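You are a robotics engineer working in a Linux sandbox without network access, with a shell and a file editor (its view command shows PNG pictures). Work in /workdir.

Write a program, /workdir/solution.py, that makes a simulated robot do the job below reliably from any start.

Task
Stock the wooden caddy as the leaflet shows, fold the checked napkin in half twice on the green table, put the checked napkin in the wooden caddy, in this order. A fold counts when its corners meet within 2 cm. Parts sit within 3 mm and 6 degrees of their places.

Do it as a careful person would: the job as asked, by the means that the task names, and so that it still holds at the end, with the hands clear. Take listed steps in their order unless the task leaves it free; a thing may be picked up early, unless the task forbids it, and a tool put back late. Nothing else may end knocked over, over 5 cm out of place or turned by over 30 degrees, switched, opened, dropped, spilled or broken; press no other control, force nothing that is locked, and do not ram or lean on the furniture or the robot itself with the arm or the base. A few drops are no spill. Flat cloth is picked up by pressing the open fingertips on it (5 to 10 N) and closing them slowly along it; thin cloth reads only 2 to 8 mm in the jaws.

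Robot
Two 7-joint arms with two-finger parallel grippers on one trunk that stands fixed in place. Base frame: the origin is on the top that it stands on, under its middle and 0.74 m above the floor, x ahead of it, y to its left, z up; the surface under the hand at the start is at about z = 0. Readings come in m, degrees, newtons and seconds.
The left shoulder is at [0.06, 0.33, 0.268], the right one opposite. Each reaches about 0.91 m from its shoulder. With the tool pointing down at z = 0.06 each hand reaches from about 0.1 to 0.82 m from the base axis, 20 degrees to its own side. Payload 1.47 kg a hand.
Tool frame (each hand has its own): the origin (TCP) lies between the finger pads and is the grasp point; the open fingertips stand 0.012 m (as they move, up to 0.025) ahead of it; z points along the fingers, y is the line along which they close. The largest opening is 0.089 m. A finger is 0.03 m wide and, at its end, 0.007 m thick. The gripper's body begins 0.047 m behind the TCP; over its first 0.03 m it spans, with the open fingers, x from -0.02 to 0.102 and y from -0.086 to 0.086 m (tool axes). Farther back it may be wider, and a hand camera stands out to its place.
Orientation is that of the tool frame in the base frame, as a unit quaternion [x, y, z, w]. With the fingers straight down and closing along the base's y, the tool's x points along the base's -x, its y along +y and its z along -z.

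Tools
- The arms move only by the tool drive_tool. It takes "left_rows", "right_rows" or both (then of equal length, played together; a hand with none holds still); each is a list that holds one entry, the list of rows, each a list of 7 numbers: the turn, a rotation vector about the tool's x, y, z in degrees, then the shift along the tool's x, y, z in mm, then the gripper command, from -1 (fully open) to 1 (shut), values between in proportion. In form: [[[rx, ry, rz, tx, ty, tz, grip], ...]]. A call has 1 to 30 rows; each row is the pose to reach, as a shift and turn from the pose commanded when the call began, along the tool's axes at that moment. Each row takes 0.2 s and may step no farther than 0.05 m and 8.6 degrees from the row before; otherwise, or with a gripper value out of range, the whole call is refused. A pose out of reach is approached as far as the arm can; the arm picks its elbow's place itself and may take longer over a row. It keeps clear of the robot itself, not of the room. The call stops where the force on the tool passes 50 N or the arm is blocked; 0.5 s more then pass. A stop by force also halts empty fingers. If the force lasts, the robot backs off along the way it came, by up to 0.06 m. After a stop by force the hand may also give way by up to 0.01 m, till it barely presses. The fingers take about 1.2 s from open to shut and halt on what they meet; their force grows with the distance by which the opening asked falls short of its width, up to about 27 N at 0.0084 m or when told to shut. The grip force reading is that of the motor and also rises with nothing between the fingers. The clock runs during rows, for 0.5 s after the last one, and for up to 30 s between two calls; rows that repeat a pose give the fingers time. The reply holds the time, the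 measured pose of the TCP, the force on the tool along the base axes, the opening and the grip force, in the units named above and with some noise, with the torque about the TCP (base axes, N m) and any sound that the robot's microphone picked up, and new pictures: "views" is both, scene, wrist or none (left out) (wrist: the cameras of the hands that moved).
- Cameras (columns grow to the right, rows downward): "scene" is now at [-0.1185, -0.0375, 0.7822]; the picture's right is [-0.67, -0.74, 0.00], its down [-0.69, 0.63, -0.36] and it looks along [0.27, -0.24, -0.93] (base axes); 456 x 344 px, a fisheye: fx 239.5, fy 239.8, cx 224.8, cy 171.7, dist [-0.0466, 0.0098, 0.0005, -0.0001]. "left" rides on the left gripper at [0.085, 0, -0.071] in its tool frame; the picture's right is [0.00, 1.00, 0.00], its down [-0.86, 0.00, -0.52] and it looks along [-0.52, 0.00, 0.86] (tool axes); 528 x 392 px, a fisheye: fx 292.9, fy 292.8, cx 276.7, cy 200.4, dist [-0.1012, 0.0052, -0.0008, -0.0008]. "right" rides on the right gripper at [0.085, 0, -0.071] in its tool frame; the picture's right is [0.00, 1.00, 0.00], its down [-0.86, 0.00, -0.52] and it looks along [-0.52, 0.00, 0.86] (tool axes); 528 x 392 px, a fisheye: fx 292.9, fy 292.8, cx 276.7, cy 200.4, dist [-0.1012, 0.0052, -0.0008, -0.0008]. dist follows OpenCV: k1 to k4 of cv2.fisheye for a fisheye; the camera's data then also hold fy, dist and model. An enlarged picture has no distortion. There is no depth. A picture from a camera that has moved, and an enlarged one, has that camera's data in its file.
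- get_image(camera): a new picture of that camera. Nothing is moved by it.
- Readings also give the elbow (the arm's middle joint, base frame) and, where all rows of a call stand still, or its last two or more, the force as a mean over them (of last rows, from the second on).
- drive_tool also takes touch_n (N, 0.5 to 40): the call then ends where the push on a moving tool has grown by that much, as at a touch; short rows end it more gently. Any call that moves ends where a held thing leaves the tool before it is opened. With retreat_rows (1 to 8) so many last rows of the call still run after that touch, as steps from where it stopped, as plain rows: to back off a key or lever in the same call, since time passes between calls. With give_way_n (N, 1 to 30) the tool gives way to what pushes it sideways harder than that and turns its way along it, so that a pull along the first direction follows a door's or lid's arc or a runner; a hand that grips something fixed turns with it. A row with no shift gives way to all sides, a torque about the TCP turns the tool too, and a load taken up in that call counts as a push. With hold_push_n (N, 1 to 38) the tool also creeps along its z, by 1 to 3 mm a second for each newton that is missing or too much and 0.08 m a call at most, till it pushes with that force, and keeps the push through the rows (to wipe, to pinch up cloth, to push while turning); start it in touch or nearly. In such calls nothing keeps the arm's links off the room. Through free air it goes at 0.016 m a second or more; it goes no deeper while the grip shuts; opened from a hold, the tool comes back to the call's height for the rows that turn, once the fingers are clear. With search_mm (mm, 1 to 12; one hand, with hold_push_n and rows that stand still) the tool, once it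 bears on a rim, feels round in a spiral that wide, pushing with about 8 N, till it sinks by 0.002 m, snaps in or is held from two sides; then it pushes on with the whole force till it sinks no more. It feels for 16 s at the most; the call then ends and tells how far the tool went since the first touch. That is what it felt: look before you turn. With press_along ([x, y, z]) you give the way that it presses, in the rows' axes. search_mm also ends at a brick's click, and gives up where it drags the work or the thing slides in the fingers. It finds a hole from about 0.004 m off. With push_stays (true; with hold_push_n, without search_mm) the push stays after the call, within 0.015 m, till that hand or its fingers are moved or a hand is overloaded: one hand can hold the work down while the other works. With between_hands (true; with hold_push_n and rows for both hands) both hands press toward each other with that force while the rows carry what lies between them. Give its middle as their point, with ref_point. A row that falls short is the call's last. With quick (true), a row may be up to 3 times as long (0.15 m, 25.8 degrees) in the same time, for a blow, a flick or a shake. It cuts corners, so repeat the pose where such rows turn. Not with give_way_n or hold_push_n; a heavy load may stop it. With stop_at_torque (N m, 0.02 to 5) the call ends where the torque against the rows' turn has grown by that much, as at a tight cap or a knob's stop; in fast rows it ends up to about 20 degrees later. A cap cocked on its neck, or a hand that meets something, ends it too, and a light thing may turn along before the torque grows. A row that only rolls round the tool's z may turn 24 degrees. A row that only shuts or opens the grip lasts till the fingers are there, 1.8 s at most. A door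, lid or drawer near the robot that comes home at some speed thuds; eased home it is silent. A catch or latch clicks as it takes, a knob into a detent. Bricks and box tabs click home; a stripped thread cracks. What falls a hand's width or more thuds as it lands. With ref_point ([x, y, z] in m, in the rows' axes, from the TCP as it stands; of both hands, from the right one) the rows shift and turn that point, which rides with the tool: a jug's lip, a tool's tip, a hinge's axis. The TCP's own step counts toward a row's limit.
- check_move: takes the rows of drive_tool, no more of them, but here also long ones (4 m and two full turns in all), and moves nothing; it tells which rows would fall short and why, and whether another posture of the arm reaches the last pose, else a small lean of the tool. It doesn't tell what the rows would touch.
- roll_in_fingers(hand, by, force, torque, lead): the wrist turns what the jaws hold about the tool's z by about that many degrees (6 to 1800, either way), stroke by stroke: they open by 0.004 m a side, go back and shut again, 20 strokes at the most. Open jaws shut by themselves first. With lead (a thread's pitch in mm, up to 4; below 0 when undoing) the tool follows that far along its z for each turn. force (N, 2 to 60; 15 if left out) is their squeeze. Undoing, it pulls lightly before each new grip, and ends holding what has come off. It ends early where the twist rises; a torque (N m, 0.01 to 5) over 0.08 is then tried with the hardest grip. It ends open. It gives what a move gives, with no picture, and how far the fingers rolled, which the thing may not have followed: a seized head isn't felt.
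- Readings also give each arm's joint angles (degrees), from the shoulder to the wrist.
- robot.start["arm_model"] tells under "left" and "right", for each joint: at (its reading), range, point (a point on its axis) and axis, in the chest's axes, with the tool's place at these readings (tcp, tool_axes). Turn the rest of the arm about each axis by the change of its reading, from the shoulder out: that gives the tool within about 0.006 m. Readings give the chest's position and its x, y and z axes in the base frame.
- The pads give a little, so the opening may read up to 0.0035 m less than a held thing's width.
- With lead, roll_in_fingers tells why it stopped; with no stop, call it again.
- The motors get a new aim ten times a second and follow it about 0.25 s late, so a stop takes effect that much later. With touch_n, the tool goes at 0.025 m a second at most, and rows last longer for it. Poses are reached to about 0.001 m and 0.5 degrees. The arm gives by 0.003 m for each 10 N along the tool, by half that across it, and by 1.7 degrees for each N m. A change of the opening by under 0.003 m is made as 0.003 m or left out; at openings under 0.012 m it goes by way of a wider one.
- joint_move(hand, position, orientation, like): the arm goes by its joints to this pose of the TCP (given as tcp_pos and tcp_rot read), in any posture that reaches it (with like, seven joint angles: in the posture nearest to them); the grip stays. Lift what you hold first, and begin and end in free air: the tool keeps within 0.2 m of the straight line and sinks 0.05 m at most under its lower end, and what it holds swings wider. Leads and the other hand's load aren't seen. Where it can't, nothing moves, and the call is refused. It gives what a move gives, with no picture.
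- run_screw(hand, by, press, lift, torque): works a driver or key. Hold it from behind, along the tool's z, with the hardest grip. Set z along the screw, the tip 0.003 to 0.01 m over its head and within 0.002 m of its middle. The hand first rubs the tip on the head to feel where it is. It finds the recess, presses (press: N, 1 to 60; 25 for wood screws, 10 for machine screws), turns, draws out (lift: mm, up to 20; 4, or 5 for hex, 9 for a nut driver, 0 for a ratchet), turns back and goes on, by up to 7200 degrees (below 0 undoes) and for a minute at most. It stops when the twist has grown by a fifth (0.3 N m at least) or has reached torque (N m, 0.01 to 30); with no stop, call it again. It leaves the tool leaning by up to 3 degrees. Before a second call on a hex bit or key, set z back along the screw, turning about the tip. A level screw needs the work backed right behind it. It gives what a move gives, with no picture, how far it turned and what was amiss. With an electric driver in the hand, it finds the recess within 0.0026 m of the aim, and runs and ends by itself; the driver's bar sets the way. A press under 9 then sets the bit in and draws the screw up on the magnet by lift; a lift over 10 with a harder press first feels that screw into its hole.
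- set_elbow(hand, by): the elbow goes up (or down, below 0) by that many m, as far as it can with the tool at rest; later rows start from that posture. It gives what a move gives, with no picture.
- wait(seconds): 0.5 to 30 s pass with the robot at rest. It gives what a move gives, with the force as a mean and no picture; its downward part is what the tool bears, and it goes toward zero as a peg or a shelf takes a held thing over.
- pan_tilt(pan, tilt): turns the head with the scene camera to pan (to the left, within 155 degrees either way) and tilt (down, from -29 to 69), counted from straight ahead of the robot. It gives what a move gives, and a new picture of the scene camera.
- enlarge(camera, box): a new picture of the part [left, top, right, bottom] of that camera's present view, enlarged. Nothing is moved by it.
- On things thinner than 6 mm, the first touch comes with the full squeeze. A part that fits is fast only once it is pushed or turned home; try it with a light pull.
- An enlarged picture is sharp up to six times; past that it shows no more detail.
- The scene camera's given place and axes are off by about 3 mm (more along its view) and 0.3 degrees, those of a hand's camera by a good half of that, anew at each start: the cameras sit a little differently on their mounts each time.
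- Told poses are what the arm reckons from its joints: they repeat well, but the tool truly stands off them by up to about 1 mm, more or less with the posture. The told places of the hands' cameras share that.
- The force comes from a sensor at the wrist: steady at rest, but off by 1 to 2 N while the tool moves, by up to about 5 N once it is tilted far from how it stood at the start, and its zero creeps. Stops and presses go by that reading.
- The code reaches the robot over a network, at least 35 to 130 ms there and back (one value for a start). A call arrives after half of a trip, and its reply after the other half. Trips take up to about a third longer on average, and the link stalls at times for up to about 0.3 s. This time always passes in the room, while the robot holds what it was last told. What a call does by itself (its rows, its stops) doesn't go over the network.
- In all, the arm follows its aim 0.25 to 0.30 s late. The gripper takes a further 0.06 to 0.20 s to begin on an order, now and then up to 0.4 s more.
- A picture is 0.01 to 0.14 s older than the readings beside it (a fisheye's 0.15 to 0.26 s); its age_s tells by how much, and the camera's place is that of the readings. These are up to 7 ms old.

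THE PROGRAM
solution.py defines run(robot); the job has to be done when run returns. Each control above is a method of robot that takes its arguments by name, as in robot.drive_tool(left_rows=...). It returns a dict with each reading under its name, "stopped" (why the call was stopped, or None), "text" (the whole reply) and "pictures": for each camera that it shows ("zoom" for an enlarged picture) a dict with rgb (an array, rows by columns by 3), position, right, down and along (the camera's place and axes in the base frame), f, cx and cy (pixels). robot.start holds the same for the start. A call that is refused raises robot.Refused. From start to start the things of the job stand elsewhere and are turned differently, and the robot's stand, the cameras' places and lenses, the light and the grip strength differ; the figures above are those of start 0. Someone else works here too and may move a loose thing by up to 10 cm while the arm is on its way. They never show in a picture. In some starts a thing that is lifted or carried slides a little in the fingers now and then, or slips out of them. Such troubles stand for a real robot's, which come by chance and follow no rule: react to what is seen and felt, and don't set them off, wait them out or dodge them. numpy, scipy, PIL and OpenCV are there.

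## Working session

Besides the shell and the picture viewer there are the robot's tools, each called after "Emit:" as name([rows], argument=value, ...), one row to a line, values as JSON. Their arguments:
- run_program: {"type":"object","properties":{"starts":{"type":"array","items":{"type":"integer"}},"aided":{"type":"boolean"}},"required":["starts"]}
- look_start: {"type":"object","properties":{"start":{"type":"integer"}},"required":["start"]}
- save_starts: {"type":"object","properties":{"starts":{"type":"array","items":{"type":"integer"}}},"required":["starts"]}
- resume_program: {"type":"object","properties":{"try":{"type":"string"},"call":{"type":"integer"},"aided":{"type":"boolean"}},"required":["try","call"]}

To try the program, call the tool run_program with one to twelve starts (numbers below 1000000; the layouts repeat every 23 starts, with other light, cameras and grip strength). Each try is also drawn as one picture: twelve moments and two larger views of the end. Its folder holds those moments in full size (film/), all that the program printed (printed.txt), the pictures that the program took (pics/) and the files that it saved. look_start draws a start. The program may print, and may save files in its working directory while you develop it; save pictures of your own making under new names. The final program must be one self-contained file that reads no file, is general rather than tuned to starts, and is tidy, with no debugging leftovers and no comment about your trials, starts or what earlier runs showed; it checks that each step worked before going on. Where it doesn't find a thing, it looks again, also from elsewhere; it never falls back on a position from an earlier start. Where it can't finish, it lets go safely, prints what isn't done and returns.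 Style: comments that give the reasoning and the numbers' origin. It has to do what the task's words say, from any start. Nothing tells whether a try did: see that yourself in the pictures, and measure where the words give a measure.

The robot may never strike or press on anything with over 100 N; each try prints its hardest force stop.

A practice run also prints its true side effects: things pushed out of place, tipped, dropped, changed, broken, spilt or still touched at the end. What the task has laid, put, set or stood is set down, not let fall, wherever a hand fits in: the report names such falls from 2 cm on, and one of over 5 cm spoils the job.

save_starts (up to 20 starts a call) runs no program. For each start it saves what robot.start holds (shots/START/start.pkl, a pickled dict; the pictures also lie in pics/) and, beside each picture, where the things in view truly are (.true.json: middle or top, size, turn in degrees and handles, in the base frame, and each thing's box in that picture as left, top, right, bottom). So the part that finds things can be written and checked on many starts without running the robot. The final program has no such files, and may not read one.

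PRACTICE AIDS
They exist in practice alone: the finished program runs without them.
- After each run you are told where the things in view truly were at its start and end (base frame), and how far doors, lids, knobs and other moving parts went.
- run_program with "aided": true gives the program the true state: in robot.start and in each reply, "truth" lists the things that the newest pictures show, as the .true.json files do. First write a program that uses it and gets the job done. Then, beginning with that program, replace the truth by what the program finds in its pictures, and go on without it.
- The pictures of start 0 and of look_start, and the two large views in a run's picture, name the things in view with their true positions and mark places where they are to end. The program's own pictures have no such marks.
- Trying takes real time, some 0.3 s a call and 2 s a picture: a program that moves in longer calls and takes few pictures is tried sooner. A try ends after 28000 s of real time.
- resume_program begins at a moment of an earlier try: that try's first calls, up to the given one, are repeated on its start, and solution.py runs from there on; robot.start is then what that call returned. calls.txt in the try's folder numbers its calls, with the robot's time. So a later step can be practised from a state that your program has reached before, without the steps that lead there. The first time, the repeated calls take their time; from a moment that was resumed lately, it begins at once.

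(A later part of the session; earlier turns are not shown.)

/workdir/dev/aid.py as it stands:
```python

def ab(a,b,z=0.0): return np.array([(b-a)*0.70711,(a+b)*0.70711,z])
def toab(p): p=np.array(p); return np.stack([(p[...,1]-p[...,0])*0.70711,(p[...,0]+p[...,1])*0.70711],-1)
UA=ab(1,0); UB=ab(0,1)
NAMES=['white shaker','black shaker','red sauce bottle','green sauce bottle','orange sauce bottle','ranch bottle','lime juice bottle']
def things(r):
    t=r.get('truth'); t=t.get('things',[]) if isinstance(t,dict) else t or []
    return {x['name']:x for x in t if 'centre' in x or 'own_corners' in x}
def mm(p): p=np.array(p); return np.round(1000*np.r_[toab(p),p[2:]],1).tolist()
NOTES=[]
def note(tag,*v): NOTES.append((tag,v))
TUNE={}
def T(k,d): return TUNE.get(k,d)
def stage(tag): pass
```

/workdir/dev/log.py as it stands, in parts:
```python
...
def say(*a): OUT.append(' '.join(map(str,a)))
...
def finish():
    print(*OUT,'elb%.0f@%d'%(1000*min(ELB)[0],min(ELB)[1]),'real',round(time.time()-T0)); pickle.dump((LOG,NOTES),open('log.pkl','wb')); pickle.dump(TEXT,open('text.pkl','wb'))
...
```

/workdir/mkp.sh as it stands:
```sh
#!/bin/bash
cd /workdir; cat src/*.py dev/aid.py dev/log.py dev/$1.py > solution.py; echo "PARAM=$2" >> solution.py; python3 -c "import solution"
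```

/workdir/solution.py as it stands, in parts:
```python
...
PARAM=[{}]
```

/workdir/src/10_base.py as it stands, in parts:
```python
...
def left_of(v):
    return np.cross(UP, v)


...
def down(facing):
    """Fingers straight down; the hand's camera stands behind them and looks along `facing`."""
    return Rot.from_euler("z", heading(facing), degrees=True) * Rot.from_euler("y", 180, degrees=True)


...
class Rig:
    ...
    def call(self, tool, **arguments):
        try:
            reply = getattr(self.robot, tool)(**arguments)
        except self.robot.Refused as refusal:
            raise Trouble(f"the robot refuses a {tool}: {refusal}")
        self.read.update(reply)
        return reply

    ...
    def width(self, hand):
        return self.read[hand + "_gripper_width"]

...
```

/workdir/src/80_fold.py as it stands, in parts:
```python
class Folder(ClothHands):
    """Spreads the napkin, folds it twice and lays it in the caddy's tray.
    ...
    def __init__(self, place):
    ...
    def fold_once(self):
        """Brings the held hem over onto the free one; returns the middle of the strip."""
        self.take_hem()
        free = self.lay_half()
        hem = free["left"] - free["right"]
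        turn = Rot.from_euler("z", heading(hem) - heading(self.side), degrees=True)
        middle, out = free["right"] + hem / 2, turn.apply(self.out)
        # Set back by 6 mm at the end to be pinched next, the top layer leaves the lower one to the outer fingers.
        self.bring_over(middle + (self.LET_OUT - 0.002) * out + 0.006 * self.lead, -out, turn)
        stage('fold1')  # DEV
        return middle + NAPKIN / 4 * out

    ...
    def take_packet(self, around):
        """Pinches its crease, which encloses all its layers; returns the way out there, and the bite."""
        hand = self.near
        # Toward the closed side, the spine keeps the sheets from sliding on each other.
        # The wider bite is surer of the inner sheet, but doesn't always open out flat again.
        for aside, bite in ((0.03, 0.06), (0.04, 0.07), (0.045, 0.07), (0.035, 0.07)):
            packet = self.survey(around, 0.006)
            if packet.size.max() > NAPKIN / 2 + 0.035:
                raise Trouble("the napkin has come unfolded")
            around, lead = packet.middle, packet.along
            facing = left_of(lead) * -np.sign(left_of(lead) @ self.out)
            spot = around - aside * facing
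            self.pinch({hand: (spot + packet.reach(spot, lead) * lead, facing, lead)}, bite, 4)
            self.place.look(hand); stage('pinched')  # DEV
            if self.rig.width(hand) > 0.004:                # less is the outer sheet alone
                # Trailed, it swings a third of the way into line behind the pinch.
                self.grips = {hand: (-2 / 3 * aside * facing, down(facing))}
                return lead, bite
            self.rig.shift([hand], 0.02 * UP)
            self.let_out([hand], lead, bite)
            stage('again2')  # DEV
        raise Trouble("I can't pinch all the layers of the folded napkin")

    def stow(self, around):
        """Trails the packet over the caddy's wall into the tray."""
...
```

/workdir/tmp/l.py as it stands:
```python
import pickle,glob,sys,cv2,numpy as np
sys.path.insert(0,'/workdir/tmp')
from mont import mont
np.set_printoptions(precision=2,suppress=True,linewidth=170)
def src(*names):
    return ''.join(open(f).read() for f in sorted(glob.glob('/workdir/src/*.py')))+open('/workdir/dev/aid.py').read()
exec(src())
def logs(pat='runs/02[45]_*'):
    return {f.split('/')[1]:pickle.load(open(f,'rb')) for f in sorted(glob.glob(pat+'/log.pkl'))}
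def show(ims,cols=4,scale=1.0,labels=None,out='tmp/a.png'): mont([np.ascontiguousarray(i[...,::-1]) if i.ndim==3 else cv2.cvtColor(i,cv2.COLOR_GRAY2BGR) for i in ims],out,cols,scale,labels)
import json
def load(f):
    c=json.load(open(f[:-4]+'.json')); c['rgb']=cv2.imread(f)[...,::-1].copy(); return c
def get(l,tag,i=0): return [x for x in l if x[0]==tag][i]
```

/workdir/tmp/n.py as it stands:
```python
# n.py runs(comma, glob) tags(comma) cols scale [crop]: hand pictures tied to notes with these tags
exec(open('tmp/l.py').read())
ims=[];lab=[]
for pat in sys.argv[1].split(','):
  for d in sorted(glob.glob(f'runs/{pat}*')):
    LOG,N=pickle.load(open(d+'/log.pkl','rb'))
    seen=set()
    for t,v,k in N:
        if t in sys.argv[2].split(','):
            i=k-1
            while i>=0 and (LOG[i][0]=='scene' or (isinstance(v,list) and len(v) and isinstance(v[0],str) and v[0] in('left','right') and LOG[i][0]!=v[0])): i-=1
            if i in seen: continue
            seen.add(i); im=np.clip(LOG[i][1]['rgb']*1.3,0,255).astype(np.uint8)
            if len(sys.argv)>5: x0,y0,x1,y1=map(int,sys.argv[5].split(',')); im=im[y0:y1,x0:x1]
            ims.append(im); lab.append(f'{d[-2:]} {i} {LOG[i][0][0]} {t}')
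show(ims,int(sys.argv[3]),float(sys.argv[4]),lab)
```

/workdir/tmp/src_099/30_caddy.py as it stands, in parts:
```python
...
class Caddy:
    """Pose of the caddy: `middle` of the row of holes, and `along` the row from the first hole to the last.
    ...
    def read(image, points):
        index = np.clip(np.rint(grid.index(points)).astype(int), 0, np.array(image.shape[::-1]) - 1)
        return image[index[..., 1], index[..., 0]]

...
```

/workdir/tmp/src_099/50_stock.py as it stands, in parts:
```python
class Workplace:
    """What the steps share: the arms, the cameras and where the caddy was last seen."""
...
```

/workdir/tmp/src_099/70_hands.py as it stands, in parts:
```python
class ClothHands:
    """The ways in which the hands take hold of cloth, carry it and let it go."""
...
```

```bash
cd /workdir && python3 tmp/n.py 120_start147,120_start146,120_start148 pinched,again2,tray,patch 5 0.58; sed -n '113,122p' runs/120_start147/calls.txt
```

```text
113 171.6 s drive_tool
114 171.6 s get_image
115 174.0 s drive_tool
116 175.2 s drive_tool
117 178.9 s joint_move
118 181.5 s drive_tool
119 181.5 s get_image
120 184.2 s drive_tool
121 184.2 s get_image
122 186.5 s drive_tool
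```

View /workdir/tmp/a.png

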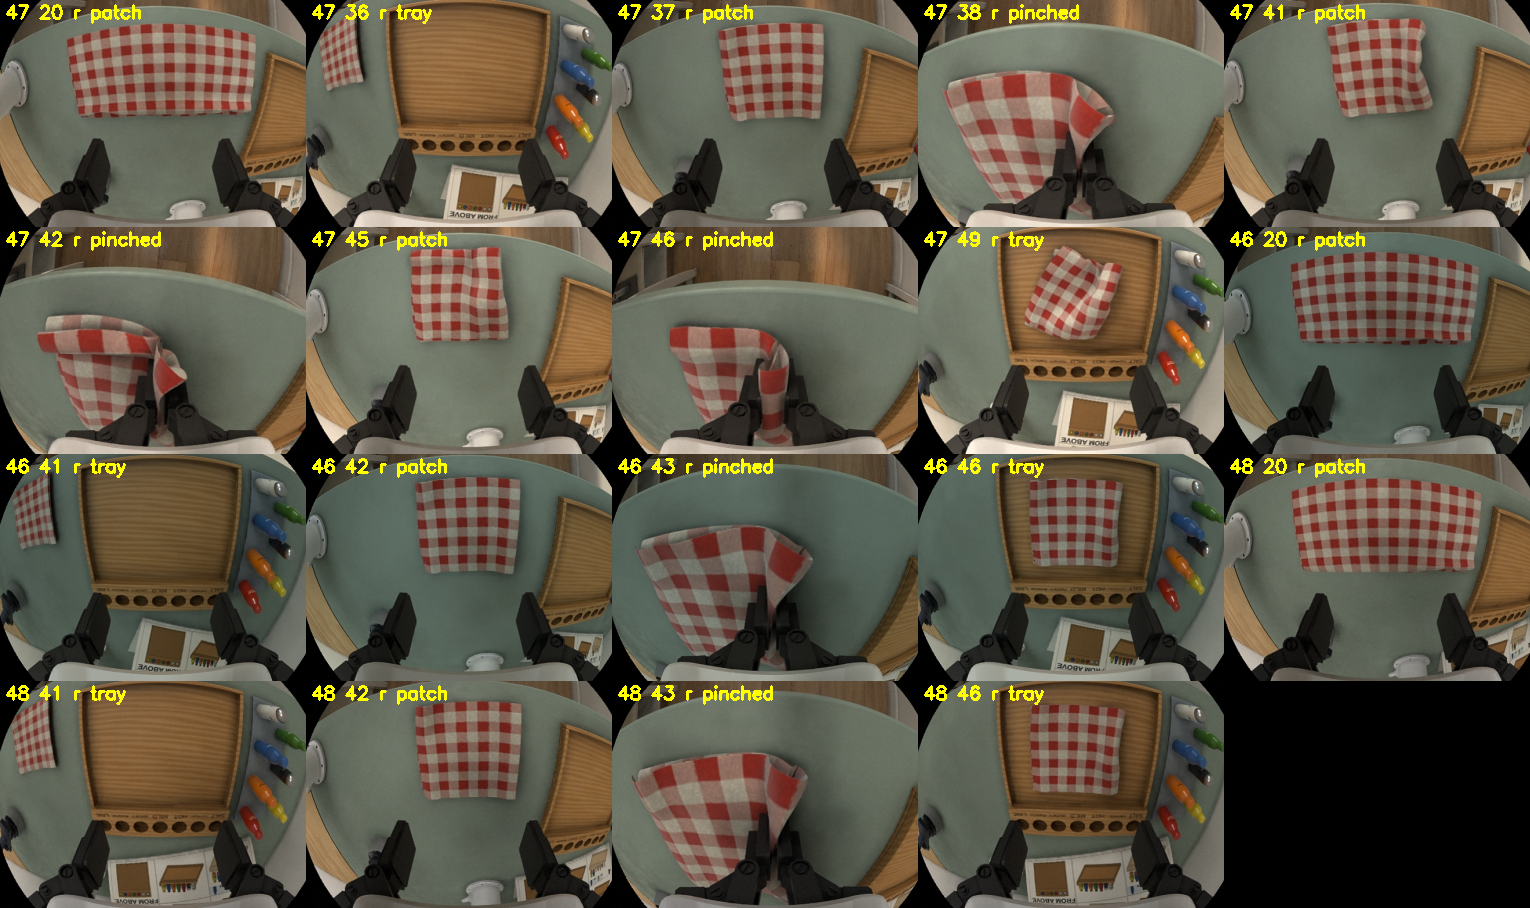

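```bash
cd /workdir && python3 - <<'E'
import glob,re
for f in sorted(glob.glob('runs/*/printed.txt')):
    s=open(f).read()
    m=re.findall(r'rw([\d.]+)(\[[^\]]*\])? *\n? *pinched@\d+[^|]*?(M\d+)?[^|]*\| *\n? *(\w+)@\d+([^|]*)\|',s)
    for w,l,M,nx,r in m:
        if float(w)<4.6: print(f[5:17],w,l,nx,r)
E
cat > dev/e29.py <<'E'

def run(robot):
    try:
        w=Workplace(robot); rig=w.rig; rig.call('get_image',camera='scene'); rig.call('get_image',camera='right'); LOG.clear(); TUNE.update(PARAM)
        rig.opening['right']=0; rig.opening['left']=rig.width('left')
        w.caddy=Caddy(ab(-0.5196,0.038),UA)
        f=Folder.__new__(Folder); ClothHands.__init__(f,w); f.near,f.far='right','left'; f.out=UB; f.side=UA; f.lead=-UA
        look=f.look_at_tray; n=[0]
        def lk():
            n[0]+=1
            return look() if n[0]>1 else None
        f.look_at_tray=lk
        def take(around):
            facing=rig.facing('right'); lead=left_of(facing)*np.sign(left_of(facing)@f.lead); say('W',rig.width('right'))
            f.grips={'right':(-2/3*PARAM['aside']*facing,down(facing))}; return lead,PARAM['bite']
        f.take_packet=take
        f.stow(None)
    except Trouble as e: say('TROUBLE',e)
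    except Exception: say(traceback.format_exc()[-600:])
    finish()
E
./mkp.sh e29 "{'aside':0.03,'bite':0.06}"
```

```text
053_start50/ 3.7 [-3:2.5] in  -8,12 -45,-0 0,3 M45 
057_start52/ 2.4 [4:2.5] in  -6,-1 -42,-13 -23,-16 M44 
057_start53/ 3.2 [7:2.5] in  -25,-6 -27,-11 -4,-16 M31 
057_start54/ 2.8 [-3:2.5] in  6,-1 4,-9 31,13 M35 
059_start56/ 3.7 [-1:2.5] in  18,-31 -26,-7 -26,-26 M50 
066_start55/ 4.1 [4:2.5] in  -19,-59 -18,-54 -39,-60 M72 
066_start57/ 2.9 [1:2.5] in  13,-1 -26,-13 -20,10 M42 
066_start61/ 3.2 [5:2.5] in  1,-7 -26,-6 -28,-11 M30 
066_start62/ 4.5 [4:2.5] in  1,-6 -1,-1 -2,-4 M6 
068_start57/ 3.2 [5:2.5] again2  -7,-20 -1,0 -1,-4 M21 
068_start57/ 3.2 [5:2.5] again2  -8,-18 -2,5 -1,-3 M24 
068_start57/ 2.9 [-2:2.5] again2  -2,-18 -7,1 -6,-6 M21 
082_start94/ 3.5 [3:2.5] again2  -7,-10 1,-4 1,-3 M12 
086_start69/ 4.3 [9:2.5] tray  -1,-7 -4,-7 -4,-6 M8 
086_start94/ 4.3 [1:2.5] tray  -1,-5 -5,-5 -4,-3 M7 
099_start106 4.4 [15,15,-1:1.6] tray  -1,-6 -6,-11 -4,-8 M13 
099_start107 4.5 [3:2.5] tray  0,-6 -4,-6 -3,-6 M7 
111_start120 3.1 [5:2.5] again2  -2,-8 -15,-5 -4,-2 M16 
111_start120 3.1 [-3:2.5] again2  -4,-9 -16,-4 -5,-2 M16 
120_start147 3.5 [16,3:2.0] again2  -5,-6 -1,-3 -1,-4 M8 
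120_start147 3.5 [2:2.5] again2  -5,-8 1,7 2,-1 M16 
```

Emit:
resume_program(try="120_start147", call=128, aided=true)

```text
start 147: the program ran to its end; ended at 207 s after 9 calls; force stops 0; side effects: none; picture: runs/121_start147/film.png
truly, at the start (base frame, m): white shaker middle [0.717, -0.297, 0.048], turned 135.0 degrees; black shaker middle [0.674, -0.419, 0.048], turned 135.0 degrees; red sauce bottle middle [0.552, -0.462, 0.055], turned 135.0 degrees; green sauce bottle middle [0.729, -0.364, 0.055], turned 135.0 degrees; orange sauce bottle middle [0.607, -0.407, 0.055], turned 135.0 degrees; ranch bottle middle [0.662, -0.352, 0.055], turned 135.0 degrees; lime juice bottle middle [0.619, -0.474, 0.055], turned 135.0 degrees; checked napkin middle [0.194, 0.027, 0.014], its own corners [[0.247, 0.031, 0.001], [0.231, -0.055, 0.004], [0.12, -0.092, 0.001], [0.168, 0.155, 0.001]], 35% lying open; green table top [0.214, -0.26, 0.0], turned 135.0 degrees; wooden caddy top [0.508, -0.227, 0.006], turned 135.0 degrees; table caddy leaflet middle [0.329, -0.606, 0.133], turned 120.0 degrees; wooden caddy middle [0.486, -0.249, 0.015], turned 135.0 degrees; bottle board middle [0.654, -0.399, 0.004], turned 135.0 degrees
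truly, at the end (base frame, m): white shaker middle [0.717, -0.297, 0.048], turned 135.0 degrees; black shaker middle [0.674, -0.419, 0.048], turned 135.0 degrees; red sauce bottle middle [0.552, -0.462, 0.055], turned 135.0 degrees; green sauce bottle middle [0.729, -0.364, 0.055], turned 135.0 degrees; orange sauce bottle middle [0.607, -0.407, 0.055], turned 135.0 degrees; ranch bottle middle [0.662, -0.352, 0.055], turned 135.0 degrees; lime juice bottle middle [0.619, -0.474, 0.055], turned 135.0 degrees; checked napkin middle [0.497, -0.219, 0.012], its own corners [[0.389, -0.214, 0.008], [0.389, -0.21, 0.008], [0.384, -0.211, 0.007], [0.389, -0.216, 0.009]], 24% lying open; green table top [0.214, -0.26, 0.0], turned 135.0 degrees; wooden caddy top [0.508, -0.227, 0.006], turned 135.0 degrees; wooden caddy middle [0.486, -0.249, 0.015], turned 135.0 degrees; bottle board middle [0.654, -0.399, 0.004], turned 135.0 degrees; table caddy leaflet middle [0.329, -0.606, 0.133], turned 120.0 degrees; soup bowl middle [0.368, 0.679, 0.194], turned -135.0 degrees
W 0.0035 
 tray@7 3,-4 -4,-4 -3,-3 M7 | W(288,311) tray [-1.4, -1.5, 0.0] 0.0 room [14.1, 0.3, 6.0] [37. 25.] [0.166 0.17 ] elb-165@8 real 633
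```

```bash
cd /workdir && for r in 068_start57 082_start94; do grep -o "fold2@.*\| pinched@.*\|again2@.*\|tray@.*" runs/$r/printed.txt | cut -c1-150; done; python3 - <<'E'
import pickle,re,numpy as np
for r in ('068_start57','082_start94'):
    LOG,N=pickle.load(open(f'/workdir/runs/{r}/log.pkl','rb'))
    for t,v,k in N:
        if t=='patch': P=v[0]
        if t=='pinched':
            p=LOG[k-1][3]['right'][0]; d=p-P['middle']; print(r,'aside',round((d[0]+d[1])/2**.5*1000),'along',round((d[1]-d[0])/2**.5*1000))
E
```

```text
fold2@108 -11,-19 1,-6 1,-6 M22 | t(3:2,1 0.40 g-1,4) P(174,179 0.91) rw3.2[5:2.5] 
 pinched@121 -10,-20 1,-4 0,-6 M22 | 
again2@125 -7,-20 -1,0 -1,-4 M21 | P(167,180 0.88) rw3.2[5:2.5] 
 pinched@133 -10,-20 -1,4 -2,-4 M26 | 
again2@137 -8,-18 -2,5 -1,-3 M24 | P(170,176 0.88) rw2.9[-2:2.5] 
 pinched@145 -9,-19 -8,1 -7,-7 M21 | 
again2@149 -2,-18 -7,1 -6,-6 M21 | P(169,177 0.88) rw2.9[-9:2.5] 
 pinched@157 -4,-18 -11,-1 -11,-9 M19 | P(173,181 0.88) 
tray@164 15,-15 -16,-7 -18,-16 M33 | elb-314@67 real 595
fold2@246 -6,-9 1,-5 1,-4 M11 | W(288,313) tray [-1.4, -3.0, 0.0] -0.4 P(169,175 0.91) rw3.5[3:2.5] 
 pinched@259 -7,-10 1,-2 1,-3 M12 | 
again2@263 -7,-10 1,-4 1,-3 M12 | P(166,168 0.87) rw4.7[-2:2.5] 
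 pinched@271 -7,-10 -1,-4 1,-4 M12 | 
tray@276 -1,-11 3,3 4,1 M14 | W(288,313) tray [0.0, -0.1, 0.0] 0.0 room [1.5, 5.5, 6.0] [49. 20.] [0.146 0.17 ] elb-328@134 real 1050
068_start57 aside 3 along -30
068_start57 aside 2 along -14
068_start57 aside 3 along -26
068_start57 aside 4 along -28
082_start94 aside 32 along -23
082_start94 aside 45 along -6
```

```bash
cd /workdir && python3 - <<'E'
import glob,re,numpy as np
v=[]
for f in sorted(glob.glob('runs/*/printed.txt')):
    if int(f[5:8])<82: continue
    s=open(f).read()
    for k,e,m,g,st,tr in re.findall(r't\((\d):(\S+) ([\d.]+) g(\S+)\) stray ([\d.]+) *\n laid2 \S+ (\S+)',s):
        v.append(float(m)); t=np.hypot(*map(float,tr.split(',')[:2]))
        if float(m)>0.47 or (t>float(st)+5 and float(st)<15): print(f[5:17],k,e,m,g,st,tr)
print(len(v),np.percentile(v,[5,50,90,95]))
p='/workdir/src/80_fold.py'; s=open(p).read()
s=s.replace("(self.LET_OUT - 0.002) * out","(self.LET_OUT + TUNE.get('back',-0.002)) * out")
s=s.replace("for aside, bite in ((0.03, 0.06), (0.04","for aside, bite in ((0.03, TUNE.get('bite',0.06)), (0.04").replace("if self.rig.width(hand) > 0.004:  ","if self.rig.width(hand) > TUNE.get('wmin',0.004):  ")
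open(p,'w').write(s)
E
./mkp.sh e4 "[{'back':0.001,'bite':0.052,'wmin':0.002},{'back':0.002,'bite':0.052,'wmin':0.002}]"
```

```text
082_start100 2 -16,30 0.82 39,7 18.7 -28,-40,4
082_start100 2 -15,30 0.60 38,7 17.8 -25,-36,3
082_start100 2 -16,29 0.57 38,5 18.2 -25,-36,3
082_start100 2 -16,30 0.55 37,4 16.6 -25,-36,3
082_start100 2 -16,29 0.57 37,4 17.5 -25,-36,3
110_start109 2 -2,24 0.63 12,-22 17.2 -23,-63,5
110_start109 2 -3,22 0.74 13,-21 15.6 -20,-59,5
110_start109 2 -3,19 0.85 10,-20 12.6 -19,-54,3
110_start109 2 -4,19 0.87 12,-22 12.6 -18,-55,3
110_start109 2 -3,19 0.90 11,-21 12.3 -18,-54,2
120_start142 2 -27,22 0.31 37,-6 13.2 -8,-18,4
206 [0.3225 0.37   0.405  0.4475]
```

Emit:
run_program(starts=[152,153,154,155,156,157,158,159,160,161,162,163], aided=true)

```text
start 152: the program ran to its end; ended at 231 s after 148 calls; force stops 0; side effects: none; picture: runs/122_start152/film.png
truly, at the start (base frame, m): white shaker middle [0.717, -0.297, 0.048], turned 135.0 degrees; black shaker middle [0.674, -0.419, 0.048], turned 135.0 degrees; red sauce bottle middle [0.552, -0.462, 0.055], turned 135.0 degrees; green sauce bottle middle [0.729, -0.364, 0.055], turned 135.0 degrees; orange sauce bottle middle [0.607, -0.407, 0.055], turned 135.0 degrees; ranch bottle middle [0.662, -0.352, 0.055], turned 135.0 degrees; lime juice bottle middle [0.619, -0.474, 0.055], turned 135.0 degrees; checked napkin middle [0.194, 0.027, 0.014], its own corners [[0.247, 0.031, 0.001], [0.231, -0.055, 0.004], [0.12, -0.092, 0.001], [0.168, 0.155, 0.001]], 35% lying open; green table top [0.214, -0.26, 0.0], turned 135.0 degrees; wooden caddy top [0.508, -0.227, 0.006], turned 135.0 degrees; table caddy leaflet middle [0.286, -0.662, 0.133], turned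 147.0 degrees; wooden caddy middle [0.486, -0.249, 0.015], turned 135.0 degrees; bottle board middle [0.654, -0.399, 0.004], turned 135.0 degrees
truly, at the end (base frame, m): white shaker middle [0.717, -0.297, 0.048], turned 135.0 degrees; black shaker middle [0.674, -0.419, 0.048], turned 135.0 degrees; red sauce bottle middle [0.552, -0.462, 0.055], turned 135.0 degrees; green sauce bottle middle [0.729, -0.364, 0.055], turned 135.0 degrees; orange sauce bottle middle [0.607, -0.407, 0.055], turned 135.0 degrees; ranch bottle middle [0.662, -0.352, 0.055], turned 135.0 degrees; lime juice bottle middle [0.619, -0.474, 0.055], turned 135.0 degrees; checked napkin middle [0.504, -0.232, 0.01], its own corners [[0.394, -0.226, 0.008], [0.394, -0.22, 0.007], [0.39, -0.224, 0.007], [0.396, -0.225, 0.009]], 25% lying open; green table top [0.214, -0.26, 0.0], turned 135.0 degrees; wooden caddy top [0.508, -0.227, 0.006], turned 135.0 degrees; wooden caddy middle [0.486, -0.249, 0.015], turned 135.0 degrees; bottle board middle [0.654, -0.399, 0.004], turned 135.0 degrees; soup bowl middle [0.368, 0.679, 0.194], turned -135.0 degrees
{'back': 0.002, 'bite': 0.052, 'wmin': 0.002} cr(0.28 0.75) cr(0.18 0.39) cl(0.21 0.63) cl(0.20 0.63) lw2.4[9:1.3] cr(0.21 0.41) rw2.4[18,9,-12,-21,10,16:0.7] snag 0.85 D283 f(0:2,2 0.36 3,-7) f(1:1,1 0.25 4,-3) 
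 fold1@79 -6,5 -8,8 | P(349,168 0.93) el( 0.11 8,-3) er(0:3,-0 0.09 6,-1) lw4.1[23,5,-1:1.0] rw4.9[-1,-9,1:2.0] over 0.00 
 pinched2 1,0,4 -6,4,0 J-156 | 
 hung 1,0,4 -10,-3,0 J-149 | el( 0.26 -3,-18) er(1:4,-1 0.23 -0,-4) t(1:-1,1 0.37 g5,2) stray 8.4 
 laid2 1,0,5 -4,-11,-1 J-160 | 
 hung 1,-1,5 -6,-1,0 J-146 | el( 0.23 4,-15) er(1:4,0 0.18 2,-1) t(1:-0,2 0.36 g2,-0) stray 7.6 
 laid2 1,-1,4 -4,-8,-1 J-158 | 
 hung 1,-1,4 -6,-1,1 J-146 | el( 0.23 7,-17) er(1:3,1 0.20 4,-1) t(1:-1,1 0.35 g0,1) stray 7.8 
 laid2 1,-1,4 -5,-8,-1 J-157 | 
 fold2@128 -5,-8 -1,-6 -1,-6 M9 | W(290,313) tray [0.7, -0.1, 0.0] 0.9 P(169,174 0.92) rw4.9[-7:2.5] 
 pinched@141 -5,-9 -1,-4 -1,-6 M10 | 
 tray@146 0,-6 -5,-2 -4,-4 M6 | W(291,313) tray [0.0, -1.5, 0.0] 0.0 room [-2.8, -2.6, 6.0] [47. 24.] [0.166 0.169] elb-328@49 real 711

start 153: the program ran to its end; ended at 228 s after 148 calls; force stops 0; side effects: none; picture: runs/122_start153/film.png
truly, at the start (base frame, m): white shaker middle [0.717, -0.297, 0.048], turned 135.0 degrees; black shaker middle [0.674, -0.419, 0.048], turned 135.0 degrees; red sauce bottle middle [0.552, -0.462, 0.055], turned 135.0 degrees; green sauce bottle middle [0.729, -0.364, 0.055], turned 135.0 degrees; orange sauce bottle middle [0.607, -0.407, 0.055], turned 135.0 degrees; ranch bottle middle [0.662, -0.352, 0.055], turned 135.0 degrees; lime juice bottle middle [0.619, -0.474, 0.055], turned 135.0 degrees; checked napkin middle [0.194, 0.027, 0.014], its own corners [[0.247, 0.031, 0.001], [0.231, -0.055, 0.004], [0.12, -0.092, 0.001], [0.168, 0.155, 0.001]], 35% lying open; green table top [0.214, -0.26, 0.0], turned 135.0 degrees; wooden caddy top [0.508, -0.227, 0.006], turned 135.0 degrees; table caddy leaflet middle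 [0.321, -0.571, 0.133], turned 128.0 degrees; wooden caddy middle [0.486, -0.249, 0.015], turned 135.0 degrees; bottle board middle [0.654, -0.399, 0.004], turned 135.0 degrees
truly, at the end (base frame, m): white shaker middle [0.717, -0.297, 0.048], turned 135.0 degrees; black shaker middle [0.674, -0.419, 0.048], turned 135.0 degrees; red sauce bottle middle [0.552, -0.462, 0.055], turned 135.0 degrees; green sauce bottle middle [0.729, -0.364, 0.055], turned 135.0 degrees; orange sauce bottle middle [0.607, -0.407, 0.055], turned 135.0 degrees; ranch bottle middle [0.662, -0.352, 0.055], turned 135.0 degrees; lime juice bottle middle [0.619, -0.474, 0.055], turned 135.0 degrees; checked napkin middle [0.505, -0.235, 0.01], its own corners [[0.395, -0.23, 0.008], [0.395, -0.227, 0.008], [0.39, -0.231, 0.007], [0.396, -0.229, 0.009]], 25% lying open; green table top [0.214, -0.26, 0.0], turned 135.0 degrees; wooden caddy top [0.508, -0.227, 0.006], turned 135.0 degrees; wooden caddy middle [0.486, -0.249, 0.015], turned 135.0 degrees; bottle board middle [0.654, -0.399, 0.004], turned 135.0 degrees; table caddy leaflet middle [0.321, -0.571, 0.133], turned 128.0 degrees; soup bowl middle [0.368, 0.679, 0.194], turned -135.0 degrees
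{'back': 0.002, 'bite': 0.052, 'wmin': 0.002} cr(0.33 0.78) cr(0.21 0.36) cl(0.22 0.69) cl(0.23 0.69) lw2.4[27,5:0.5] cr(0.21 0.35) rw2.0[-19,27,14,6:0.6] snag 0.75 D280 f(0:-0,3 0.36 -1,-4) f(1:0,1 0.27 1,2) 
 fold1@78 -6,4 -7,6 | P(351,168 0.93) el( 0.14 8,-1) er(0:4,-2 0.10 8,-2) lw4.4[16,5,-7:1.2] rw4.8[8,-10,-8:2.0] over 0.00 
 pinched2 0,-1,4 -8,6,0 J-158 | 
 hung 1,-1,4 -7,-3,0 J-150 | el( 0.33 6,-14) er(1:6,0 0.32 1,6) t(1:-0,0 0.41 g5,-5) stray 14.0 
 laid2 1,-1,4 -6,-16,1 J-161 | 
 hung 1,-1,4 -6,-2,-1 J-147 | el( 0.25 6,-16) er(1:5,-1 0.23 1,4) t(1:1,-0 0.40 g4,-5) stray 9.0 
 laid2 0,-1,4 -5,-11,-2 J-158 | 
 hung 0,-1,4 -3,-1,-1 J-150 | el( 0.26 7,-18) er(1:5,-1 0.20 2,1) t(1:0,-0 0.38 g3,-2) stray 7.5 
 laid2 0,-1,4 -4,-9,-2 J-161 | 
 fold2@127 -4,-9 1,-4 -1,-3 M10 | W(291,314) tray [0.0, -0.1, 0.0] -0.1 P(169,175 0.92) rw4.8[18,-0:1.9] 
 pinched@141 -5,-9 0,-1 -1,-3 M10 | 
 tray@146 1,-6 -2,-1 -2,-2 M7 | W(291,314) tray [0.0, -0.1, 0.0] 0.0 room [-4.1, -4.2, 6.0] [49. 23.] [0.167 0.17 ] elb-327@50 real 691

start 154: the program ran to its end; ended at 213 s after 136 calls; force stops 0; side effects: none; picture: runs/122_start154/film.png
truly, at the start (base frame, m): white shaker middle [0.717, -0.297, 0.048], turned 135.0 degrees; black shaker middle [0.674, -0.419, 0.048], turned 135.0 degrees; red sauce bottle middle [0.552, -0.462, 0.055], turned 135.0 degrees; green sauce bottle middle [0.729, -0.364, 0.055], turned 135.0 degrees; orange sauce bottle middle [0.607, -0.407, 0.055], turned 135.0 degrees; ranch bottle middle [0.662, -0.352, 0.055], turned 135.0 degrees; lime juice bottle middle [0.619, -0.474, 0.055], turned 135.0 degrees; checked napkin middle [0.194, 0.027, 0.014], its own corners [[0.247, 0.031, 0.001], [0.231, -0.055,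 0.004], [0.12, -0.092, 0.001], [0.168, 0.155, 0.001]], 35% lying open; green table top [0.214, -0.26, 0.0], turned 135.0 degrees; wooden caddy top [0.508, -0.227, 0.006], turned 135.0 degrees; table caddy leaflet middle [0.292, -0.649, 0.133], turned 134.0 degrees; wooden caddy middle [0.486, -0.249, 0.015], turned 135.0 degrees; bottle board middle [0.654, -0.399, 0.004], turned 135.0 degrees
truly, at the end (base frame, m): white shaker middle [0.717, -0.297, 0.048], turned 135.0 degrees; black shaker middle [0.674, -0.419, 0.048], turned 135.0 degrees; red sauce bottle middle [0.552, -0.462, 0.055], turned 135.0 degrees; green sauce bottle middle [0.729, -0.364, 0.055], turned 135.0 degrees; orange sauce bottle middle [0.607, -0.407, 0.055], turned 135.0 degrees; ranch bottle middle [0.662, -0.352, 0.055], turned 135.0 degrees; lime juice bottle middle [0.619, -0.474, 0.055], turned 135.0 degrees; checked napkin middle [0.504, -0.233, 0.01], its own corners [[0.395, -0.227, 0.008], [0.395, -0.223, 0.008], [0.39, -0.228, 0.007], [0.395, -0.226, 0.009]], 24% lying open; green table top [0.214, -0.26, 0.0], turned 135.0 degrees; wooden caddy top [0.508, -0.227, 0.006], turned 135.0 degrees; wooden caddy middle [0.486, -0.249, 0.015], turned 135.0 degrees; bottle board middle [0.654, -0.399, 0.004], turned 135.0 degrees; soup bowl middle [0.368, 0.679, 0.194], turned -135.0 degrees
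{'back': 0.002, 'bite': 0.052, 'wmin': 0.002} cr(0.33 0.82) cr(0.20 0.43) cl(0.20 0.59) cl(0.22 0.59) lw2.1[17,11,-12,-8:0.8] cr(0.20 0.38) rw2.3[9:1.3] snag 0.72 TOUCH@68 D282 f(0:-1,4 0.43 2,-5) f(1:-2,0 0.28 2,-4) 
 fold1@78 -5,4 -7,6 | P(347,169 0.94) el( 0.14 11,2) er(0:2,-4 0.09 8,-2) lw4.7[14,7:1.3] rw4.4[-23,2:2.4] over 0.00 
 pinched2 1,-1,5 -6,8,0 J-157 | 
 hung 0,-1,5 -6,-4,0 J-149 | el( 0.30 4,-17) er(1:4,-5 0.26 4,-0) t(1:-0,-1 0.38 g1,-4) stray 12.0 
 laid2 1,-2,4 -5,-12,0 J-161 | 
 hung 1,-2,4 -3,-1,0 J-147 | el( 0.29 5,-18) er(1:3,-1 0.19 0,-2) t(1:-1,-2 0.37 g4,2) stray 6.6 
 laid2 1,-2,4 -3,-7,-1 J-157 | 
 fold2@116 -4,-8 1,-4 -1,-3 M9 | W(290,314) tray [0.7, -1.5, 0.0] 0.6 P(172,175 0.92) rw5.2[-0:2.5] 
 pinched@129 -4,-8 1,-2 -1,-2 M9 | 
 tray@134 0,-7 -2,-2 -3,-3 M7 | W(291,314) tray [-0.0, -0.1, 0.0] 0.0 room [-7.5, -3.6, 6.0] [49. 23.] [0.166 0.17 ] elb-330@52 real 599

start 155: the program ran to its end; ended at 241 s after 154 calls; force stops 0; side effects: none; picture: runs/122_start155/film.png
truly, at the start (base frame, m): white shaker middle [0.717, -0.297, 0.048], turned 135.0 degrees; black shaker middle [0.674, -0.419, 0.048], turned 135.0 degrees; red sauce bottle middle [0.552, -0.462, 0.055], turned 135.0 degrees; green sauce bottle middle [0.729, -0.364, 0.055], turned 135.0 degrees; orange sauce bottle middle [0.607, -0.407, 0.055], turned 135.0 degrees; ranch bottle middle [0.662, -0.352, 0.055], turned 135.0 degrees; lime juice bottle middle [0.619, -0.474, 0.055], turned 135.0 degrees; checked napkin middle [0.194, 0.027, 0.014], its own corners [[0.247, 0.031, 0.001], [0.231, -0.055, 0.004], [0.12, -0.092, 0.001], [0.168, 0.155, 0.001]], 35% lying open; green table top [0.214, -0.26, 0.0], turned 135.0 degrees; wooden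 caddy top [0.508, -0.227, 0.006], turned 135.0 degrees; table caddy leaflet middle [0.272, -0.558, 0.133], turned 147.0 degrees; wooden caddy middle [0.486, -0.249, 0.015], turned 135.0 degrees; bottle board middle [0.654, -0.399, 0.004], turned 135.0 degrees
truly, at the end (base frame, m): white shaker middle [0.717, -0.297, 0.048], turned 135.0 degrees; black shaker middle [0.674, -0.419, 0.048], turned 135.0 degrees; red sauce bottle middle [0.552, -0.462, 0.055], turned 135.0 degrees; green sauce bottle middle [0.729, -0.364, 0.055], turned 135.0 degrees; orange sauce bottle middle [0.607, -0.407, 0.055], turned 135.0 degrees; ranch bottle middle [0.662, -0.352, 0.055], turned 135.0 degrees; lime juice bottle middle [0.619, -0.474, 0.055], turned 135.0 degrees; checked napkin middle [0.507, -0.235, 0.01], its own corners [[0.397, -0.228, 0.008], [0.399, -0.222, 0.008], [0.394, -0.225, 0.007], [0.396, -0.229, 0.009]], 25% lying open; green table top [0.214, -0.26, 0.0], turned 135.0 degrees; wooden caddy top [0.508, -0.227, 0.006], turned 135.0 degrees; wooden caddy middle [0.486, -0.249, 0.015], turned 135.0 degrees; bottle board middle [0.654, -0.399, 0.004], turned 135.0 degrees; table caddy leaflet middle [0.272, -0.558, 0.133], turned 147.0 degrees; soup bowl middle [0.368, 0.679, 0.194], turned -135.0 degrees
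{'back': 0.002, 'bite': 0.052, 'wmin': 0.002} cr(0.41 0.83) cr(0.21 0.46) cl(0.20 0.68) cl(0.20 0.63) lw2.4[17,6:0.8] cr(0.22 0.38) rw2.4[3:1.3] snag 0.84 D286 f(0:2,4 0.38 8,0) f(1:-2,2 0.32 4,0) 
 fold1@75 -5,5 -6,5 | P(349,169 0.93) el( 0.12 8,2) er(0:1,-2 0.18 8,1) lw4.3[11,3,1:1.4] rw5.6[-31,12,3:2.3] over 0.00 
 pinched2 1,-1,4 -7,7,0 J-157 | 
 hung 1,-1,4 -13,-5,1 J-149 | el( 0.24 -2,-17) er(1:3,-0 0.29 1,9) t(1:-2,-0 0.35 g4,-8) stray 16.1 
 laid2 0,-1,3 -8,-17,4 J-161 | 
 hung 0,-1,3 -11,-4,1 J-148 | el( 0.25 2,-15) er(1:3,0 0.25 2,7) t(1:-2,0 0.35 g3,-7) stray 12.5 
 laid2 0,-1,3 -6,-12,-2 J-157 | 
 hung 1,-2,3 -10,-3,1 J-146 | el( 0.22 4,-19) er(1:3,-1 0.22 -2,2) t(1:-2,-0 0.34 g6,-2) stray 10.2 
 laid2 0,-1,3 -6,-11,-2 J-156 | 
 hung 1,-1,4 -8,-2,0 J-149 | el( 0.27 2,-14) er(1:2,-2 0.21 1,3) t(1:-3,-1 0.34 g4,-4) stray 8.8 
 laid2 1,-1,3 -6,-10,-2 J-161 | 
 fold2@134 -6,-10 -3,-8 -4,-8 M11 | W(291,313) tray [-1.4, -1.5, 0.0] -0.0 P(169,176 0.90) rw6.0[9:2.5] 
 pinched@147 -5,-9 -3,-7 -3,-7 M10 | 
 tray@152 1,-6 -3,-7 -3,-6 M8 | W(290,313) tray [0.2, -0.5, 0.0] 0.4 room [-6.4, -3.6, 6.0] [46. 22.] [0.166 0.171] elb-328@50 real 736

start 156: the program ran to its end; ended at 256 s after 162 calls; force stops 0; side effects: none; picture: runs/122_start156/film.png
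truly, at the start (base frame, m): white shaker middle [0.717, -0.297, 0.048], turned 135.0 degrees; black shaker middle [0.674, -0.419, 0.048], turned 135.0 degrees; red sauce bottle middle [0.552, -0.462, 0.055], turned 135.0 degrees; green sauce bottle middle [0.729, -0.364, 0.055], turned 135.0 degrees; orange sauce bottle middle [0.607, -0.407, 0.055], turned 135.0 degrees; ranch bottle middle [0.662, -0.352, 0.055], turned 135.0 degrees; lime juice bottle middle [0.619, -0.474, 0.055], turned 135.0 degrees; checked napkin middle [0.194, 0.027, 0.014], its own corners [[0.247, 0.031, 0.001], [0.231, -0.055, 0.004], [0.12, -0.092, 0.001], [0.168, 0.155, 0.001]], 35% lying open; green table top [0.214, -0.26, 0.0], turned 135.0 degrees; wooden caddy top [0.508, -0.227, 0.006], turned 135.0 degrees; table caddy leaflet middle [0.284, -0.571, 0.133], turned 121.0 degrees; wooden caddy middle [0.486, -0.249, 0.015], turned 135.0 degrees; bottle board middle [0.654, -0.399, 0.004], turned 135.0 degrees
truly, at the end (base frame, m): white shaker middle [0.717, -0.297, 0.048], turned 135.0 degrees; black shaker middle [0.674, -0.419, 0.048], turned 135.0 degrees; red sauce bottle middle [0.552, -0.462, 0.055], turned 135.0 degrees; green sauce bottle middle [0.729, -0.364, 0.055], turned 135.0 degrees; orange sauce bottle middle [0.607, -0.407, 0.055], turned 135.0 degrees; ranch bottle middle [0.662, -0.352, 0.055], turned 135.0 degrees; lime juice bottle middle [0.619, -0.474, 0.055], turned 135.0 degrees; checked napkin middle [0.501, -0.231, 0.01], its own corners [[0.392, -0.222, 0.008], [0.393, -0.219, 0.008], [0.386, -0.224, 0.007], [0.392, -0.224, 0.009]], 25% lying open; green table top [0.214, -0.26, 0.0], turned 135.0 degrees; wooden caddy top [0.508, -0.227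, 0.006], turned 135.0 degrees; wooden caddy middle [0.486, -0.249, 0.015], turned 135.0 degrees; bottle board middle [0.654, -0.399, 0.004], turned 135.0 degrees; table caddy leaflet middle [0.284, -0.571, 0.133], turned 121.0 degrees; soup bowl middle [0.368, 0.679, 0.194], turned -135.0 degrees
{'back': 0.001, 'bite': 0.052, 'wmin': 0.002} cr(0.32 0.78) cr(0.19 0.42) cl(0.18 0.60) cl(0.17 0.62) lw2.5[-2:1.3] cr(0.20 0.39) rw2.5[-1:1.3] snag 0.85 D285 f(0:4,2 0.33 7,-4) f(1:-0,3 0.28 4,1) 
 fold1@74 -2,1 -6,5 | P(348,168 0.93) el( 0.11 9,-4) er(0:4,0 0.11 7,-1) lw4.0[14,7:1.3] rw5.3[-23,5:2.4] over 0.00 
 pinched2 1,0,3 -6,1,0 J-156 | 
 hung 1,-1,3 -7,-8,3 J-150 | el( 0.16 1,-19) er(1:4,2 0.30 2,6) t(1:-1,2 0.38 g3,-6) stray 14.6 
 laid2 1,-1,3 -9,-18,2 J-161 | 
 hung 1,-1,3 -3,-6,3 J-147 | el( 0.14 4,-17) er(1:4,3 0.26 4,7) t(1:-1,2 0.36 g0,-6) stray 12.1 
 laid2 1,-1,3 -10,-14,-1 J-158 | 
 hung 1,-1,3 -1,-4,3 J-146 | el( 0.18 3,-19) er(1:4,3 0.25 2,4) t(1:-0,2 0.37 g3,-3) stray 11.6 
 laid2 1,-1,3 -9,-13,-1 J-156 | 
 hung 1,-1,2 -1,-4,3 J-149 | el( 0.16 3,-16) er(1:4,3 0.24 4,7) t(1:-1,1 0.37 g1,-5) stray 11.3 
 laid2 1,-1,3 -9,-13,-1 J-161 | 
 hung 1,-1,3 -4,-4,2 J-147 | el( 0.17 2,-16) er(1:4,3 0.23 2,6) t(1:-1,2 0.36 g3,-4) stray 10.5 
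 laid2 1,-1,3 -8,-13,-2 J-158 | 
 fold2@142 -8,-13 -1,-6 -1,-5 M15 | W(290,313) tray [0.7, -0.1, 0.0] 0.6 P(169,176 0.92) rw6.0[11:2.5] 
 pinched@155 -9,-12 -3,-4 -1,-4 M15 | 
 tray@160 1,-8 -3,-4 -1,-3 M9 | W(290,314) tray [0.7, -0.1, 0.0] 0.0 room [0.6, -5.0, 6.0] [48. 22.] [0.167 0.17 ] elb-325@49 real 801

start 157: the program ran to its end; ended at 226 s after 144 calls; force stops 0; side effects: none; picture: runs/122_start157/film.png
truly, at the start (base frame, m): white shaker middle [0.717, -0.297, 0.048], turned 135.0 degrees; black shaker middle [0.674, -0.419, 0.048], turned 135.0 degrees; red sauce bottle middle [0.552, -0.462, 0.055], turned 135.0 degrees; green sauce bottle middle [0.729, -0.364, 0.055], turned 135.0 degrees; orange sauce bottle middle [0.607, -0.407, 0.055], turned 135.0 degrees; ranch bottle middle [0.662, -0.352, 0.055], turned 135.0 degrees; lime juice bottle middle [0.619, -0.474, 0.055], turned 135.0 degrees; checked napkin middle [0.194, 0.027, 0.014], its own corners [[0.247, 0.031, 0.001], [0.231, -0.055, 0.004], [0.12, -0.092, 0.001], [0.168, 0.155, 0.001]], 35% lying open; green table top [0.214, -0.26, 0.0], turned 135.0 degrees; wooden caddy top [0.508, -0.227, 0.006], turned 135.0 degrees; table caddy leaflet middle [0.3, -0.642, 0.133], turned 149.0 degrees; wooden caddy middle [0.486, -0.249, 0.015], turned 135.0 degrees; bottle board middle [0.654, -0.399, 0.004], turned 135.0 degrees
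truly, at the end (base frame, m): white shaker middle [0.717, -0.297, 0.048], turned 135.0 degrees; black shaker middle [0.674, -0.419, 0.048], turned 135.0 degrees; red sauce bottle middle [0.552, -0.462, 0.055], turned 135.0 degrees; green sauce bottle middle [0.729, -0.364, 0.055], turned 135.0 degrees; orange sauce bottle middle [0.607, -0.407, 0.055], turned 135.0 degrees; ranch bottle middle [0.662, -0.352, 0.055], turned 135.0 degrees; lime juice bottle middle [0.619, -0.474, 0.055], turned 135.0 degrees; checked napkin middle [0.501, -0.23, 0.01], its own corners [[0.391, -0.225, 0.008], [0.392, -0.22, 0.008], [0.388, -0.224, 0.007], [0.392, -0.225, 0.009]], 25% lying open; green table top [0.214, -0.26, 0.0], turned 135.0 degrees; wooden caddy top [0.508, -0.227, 0.006], turned 135.0 degrees; wooden caddy middle [0.486, -0.249, 0.015], turned 135.0 degrees; bottle board middle [0.654, -0.399, 0.004], turned 135.0 degrees; soup bowl middle [0.368, 0.679, 0.194], turned -135.0 degrees
{'back': 0.001, 'bite': 0.052, 'wmin': 0.002} cr(0.31 0.78) cr(0.21 0.43) cl(0.23 0.65) cl(0.23 0.65) lw2.4[-8:1.3] cr(0.20 0.37) rw2.4[2:1.3] snag 0.84 D280 f(0:-0,0 0.36 2,-6) f(1:1,0 0.27 4,1) 
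 fold1@74 -5,4 -6,5 | P(350,168 0.92) el( 0.13 7,-0) er(0:3,-2 0.12 6,0) lw4.0[19,5,-12,3:1.5] rw4.4[-9,-23,4,3:2.4] over 0.00 
 pinched2 1,-2,5 -4,6,0 J-157 | 
 hung 0,-1,5 -14,-6,1 J-150 | el( 0.26 -2,-16) er(2:2,-1 0.32 -7,-10) t(1:-2,0 0.39 g4,-7) stray 13.4 
 laid2 0,-1,4 -7,-16,0 J-161 | 
 hung 0,-1,4 -13,-2,1 J-147 | el( 0.27 -2,-19) er(1:4,-2 0.25 -2,-2) t(1:-0,-0 0.39 g6,0) stray 9.2 
 laid2 1,-2,4 -5,-11,-2 J-158 | 
 hung 1,-2,5 -12,-2,0 J-150 | el( 0.27 0,-16) er(1:3,-1 0.22 -2,0) t(1:-1,1 0.41 g6,-2) stray 8.4 
 laid2 0,-1,5 -5,-9,-1 J-161 | 
 fold2@124 -5,-9 -2,-4 -1,-4 M10 | W(290,314) tray [0.7, -1.5, 0.0] 0.0 P(170,174 0.90) rw6.4[3:2.5] 
 pinched@137 -6,-10 -2,-4 -1,-4 M11 | 
 tray@142 0,-6 -4,-4 -3,-4 M6 | W(290,314) tray [-0.7, -0.1, 0.0] 0.0 room [0.3, -5.3, 6.0] [49. 23.] [0.166 0.17 ] elb-328@49 real 653

start 158: the program ran to its end; ended at 239 s after 153 calls; force stops 0; side effects: none; picture: runs/122_start158/film.png
truly, at the start (base frame, m): white shaker middle [0.717, -0.297, 0.048], turned 135.0 degrees; black shaker middle [0.674, -0.419, 0.048], turned 135.0 degrees; red sauce bottle middle [0.552, -0.462, 0.055], turned 135.0 degrees; green sauce bottle middle [0.729, -0.364, 0.055], turned 135.0 degrees; orange sauce bottle middle [0.607, -0.407, 0.055], turned 135.0 degrees; ranch bottle middle [0.662, -0.352, 0.055], turned 135.0 degrees; lime juice bottle middle [0.619, -0.474, 0.055], turned 135.0 degrees; checked napkin middle [0.194, 0.027, 0.014], its own corners [[0.247, 0.031, 0.001], [0.231, -0.055, 0.004], [0.12, -0.092, 0.001], [0.168, 0.155, 0.001]], 35% lying open; green table top [0.214, -0.26, 0.0], turned 135.0 degrees; wooden caddy top [0.508, -0.227, 0.006], turned 135.0 degrees; table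 caddy leaflet middle [0.298, -0.626, 0.133], turned 128.0 degrees; wooden caddy middle [0.486, -0.249, 0.015], turned 135.0 degrees; bottle board middle [0.654, -0.399, 0.004], turned 135.0 degrees
truly, at the end (base frame, m): white shaker middle [0.717, -0.297, 0.048], turned 135.0 degrees; black shaker middle [0.674, -0.419, 0.048], turned 135.0 degrees; red sauce bottle middle [0.552, -0.462, 0.055], turned 135.0 degrees; green sauce bottle middle [0.729, -0.364, 0.055], turned 135.0 degrees; orange sauce bottle middle [0.607, -0.407, 0.055], turned 135.0 degrees; ranch bottle middle [0.662, -0.352, 0.055], turned 135.0 degrees; lime juice bottle middle [0.619, -0.474, 0.055], turned 135.0 degrees; checked napkin middle [0.503, -0.232, 0.01], its own corners [[0.393, -0.227, 0.008], [0.395, -0.222, 0.008], [0.391, -0.226, 0.007], [0.394, -0.23, 0.009]], 25% lying open; green table top [0.214, -0.26, 0.0], turned 135.0 degrees; wooden caddy top [0.508, -0.227, 0.006], turned 135.0 degrees; wooden caddy middle [0.486, -0.249, 0.015], turned 135.0 degrees; bottle board middle [0.654, -0.399, 0.004], turned 135.0 degrees; soup bowl middle [0.368, 0.679, 0.194], turned -135.0 degrees
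{'back': 0.002, 'bite': 0.052, 'wmin': 0.002} cr(0.29 0.76) cr(0.18 0.38) cl(0.20 0.61) cl(0.20 0.61) lw2.3[9:1.3] cr(0.19 0.37) rw2.3[13,-7:0.9] snag 0.87 D283 f(0:2,-2 0.39 4,-8) f(1:-1,0 0.26 3,-1) 
 fold1@75 -6,1 -6,5 | P(351,168 0.93) el( 0.14 7,-2) er(0:2,-2 0.11 7,-1) lw3.4[20,-2:1.1] rw5.3[-13,-9:2.1] over 0.00 
 pinched2 1,-2,3 -6,6,0 J-156 | 
 hung 1,-2,4 -9,-1,1 J-149 | el( 0.29 1,-14) er(1:4,-1 0.27 3,4) t(1:0,-1 0.40 g1,-4) stray 11.2 
 laid2 1,-2,4 -6,-13,-1 J-161 | 
 hung 1,-2,4 -9,-1,0 J-147 | el( 0.27 -1,-10) er(1:4,-1 0.21 1,5) t(1:-0,0 0.37 g3,-6) stray 9.3 
 laid2 0,-1,4 -5,-9,-1 J-158 | 
 hung 0,-1,4 -5,1,0 J-146 | el( 0.27 -4,-10) er(1:3,-1 0.21 -2,5) t(1:-1,-0 0.38 g6,-5) stray 9.2 
 laid2 0,-1,4 -6,-9,-1 J-156 | 
 hung 1,-2,3 -6,-1,0 J-149 | el( 0.27 -2,-13) er(1:4,-1 0.22 -1,2) t(1:0,0 0.39 g4,-3) stray 8.7 
 laid2 1,-2,4 -5,-9,-1 J-160 | 
 fold2@133 -6,-9 -5,-9 -1,-5 M11 | W(291,315) tray [-1.4, 1.3, 0.0] 0.7 P(172,175 0.91) rw5.3[6:2.5] 
 pinched@146 -6,-9 -5,-8 -1,-5 M11 | 
 tray@151 0,-6 -5,-6 -2,-5 M8 | W(291,314) tray [1.4, -1.5, 0.0] 0.0 room [-2.0, -4.0, 6.0] [49. 25.] [0.167 0.172] elb-328@49 real 704

start 159: the program ran to its end; ended at 235 s after 156 calls; force stops 0; side effects: none; picture: runs/122_start159/film.png
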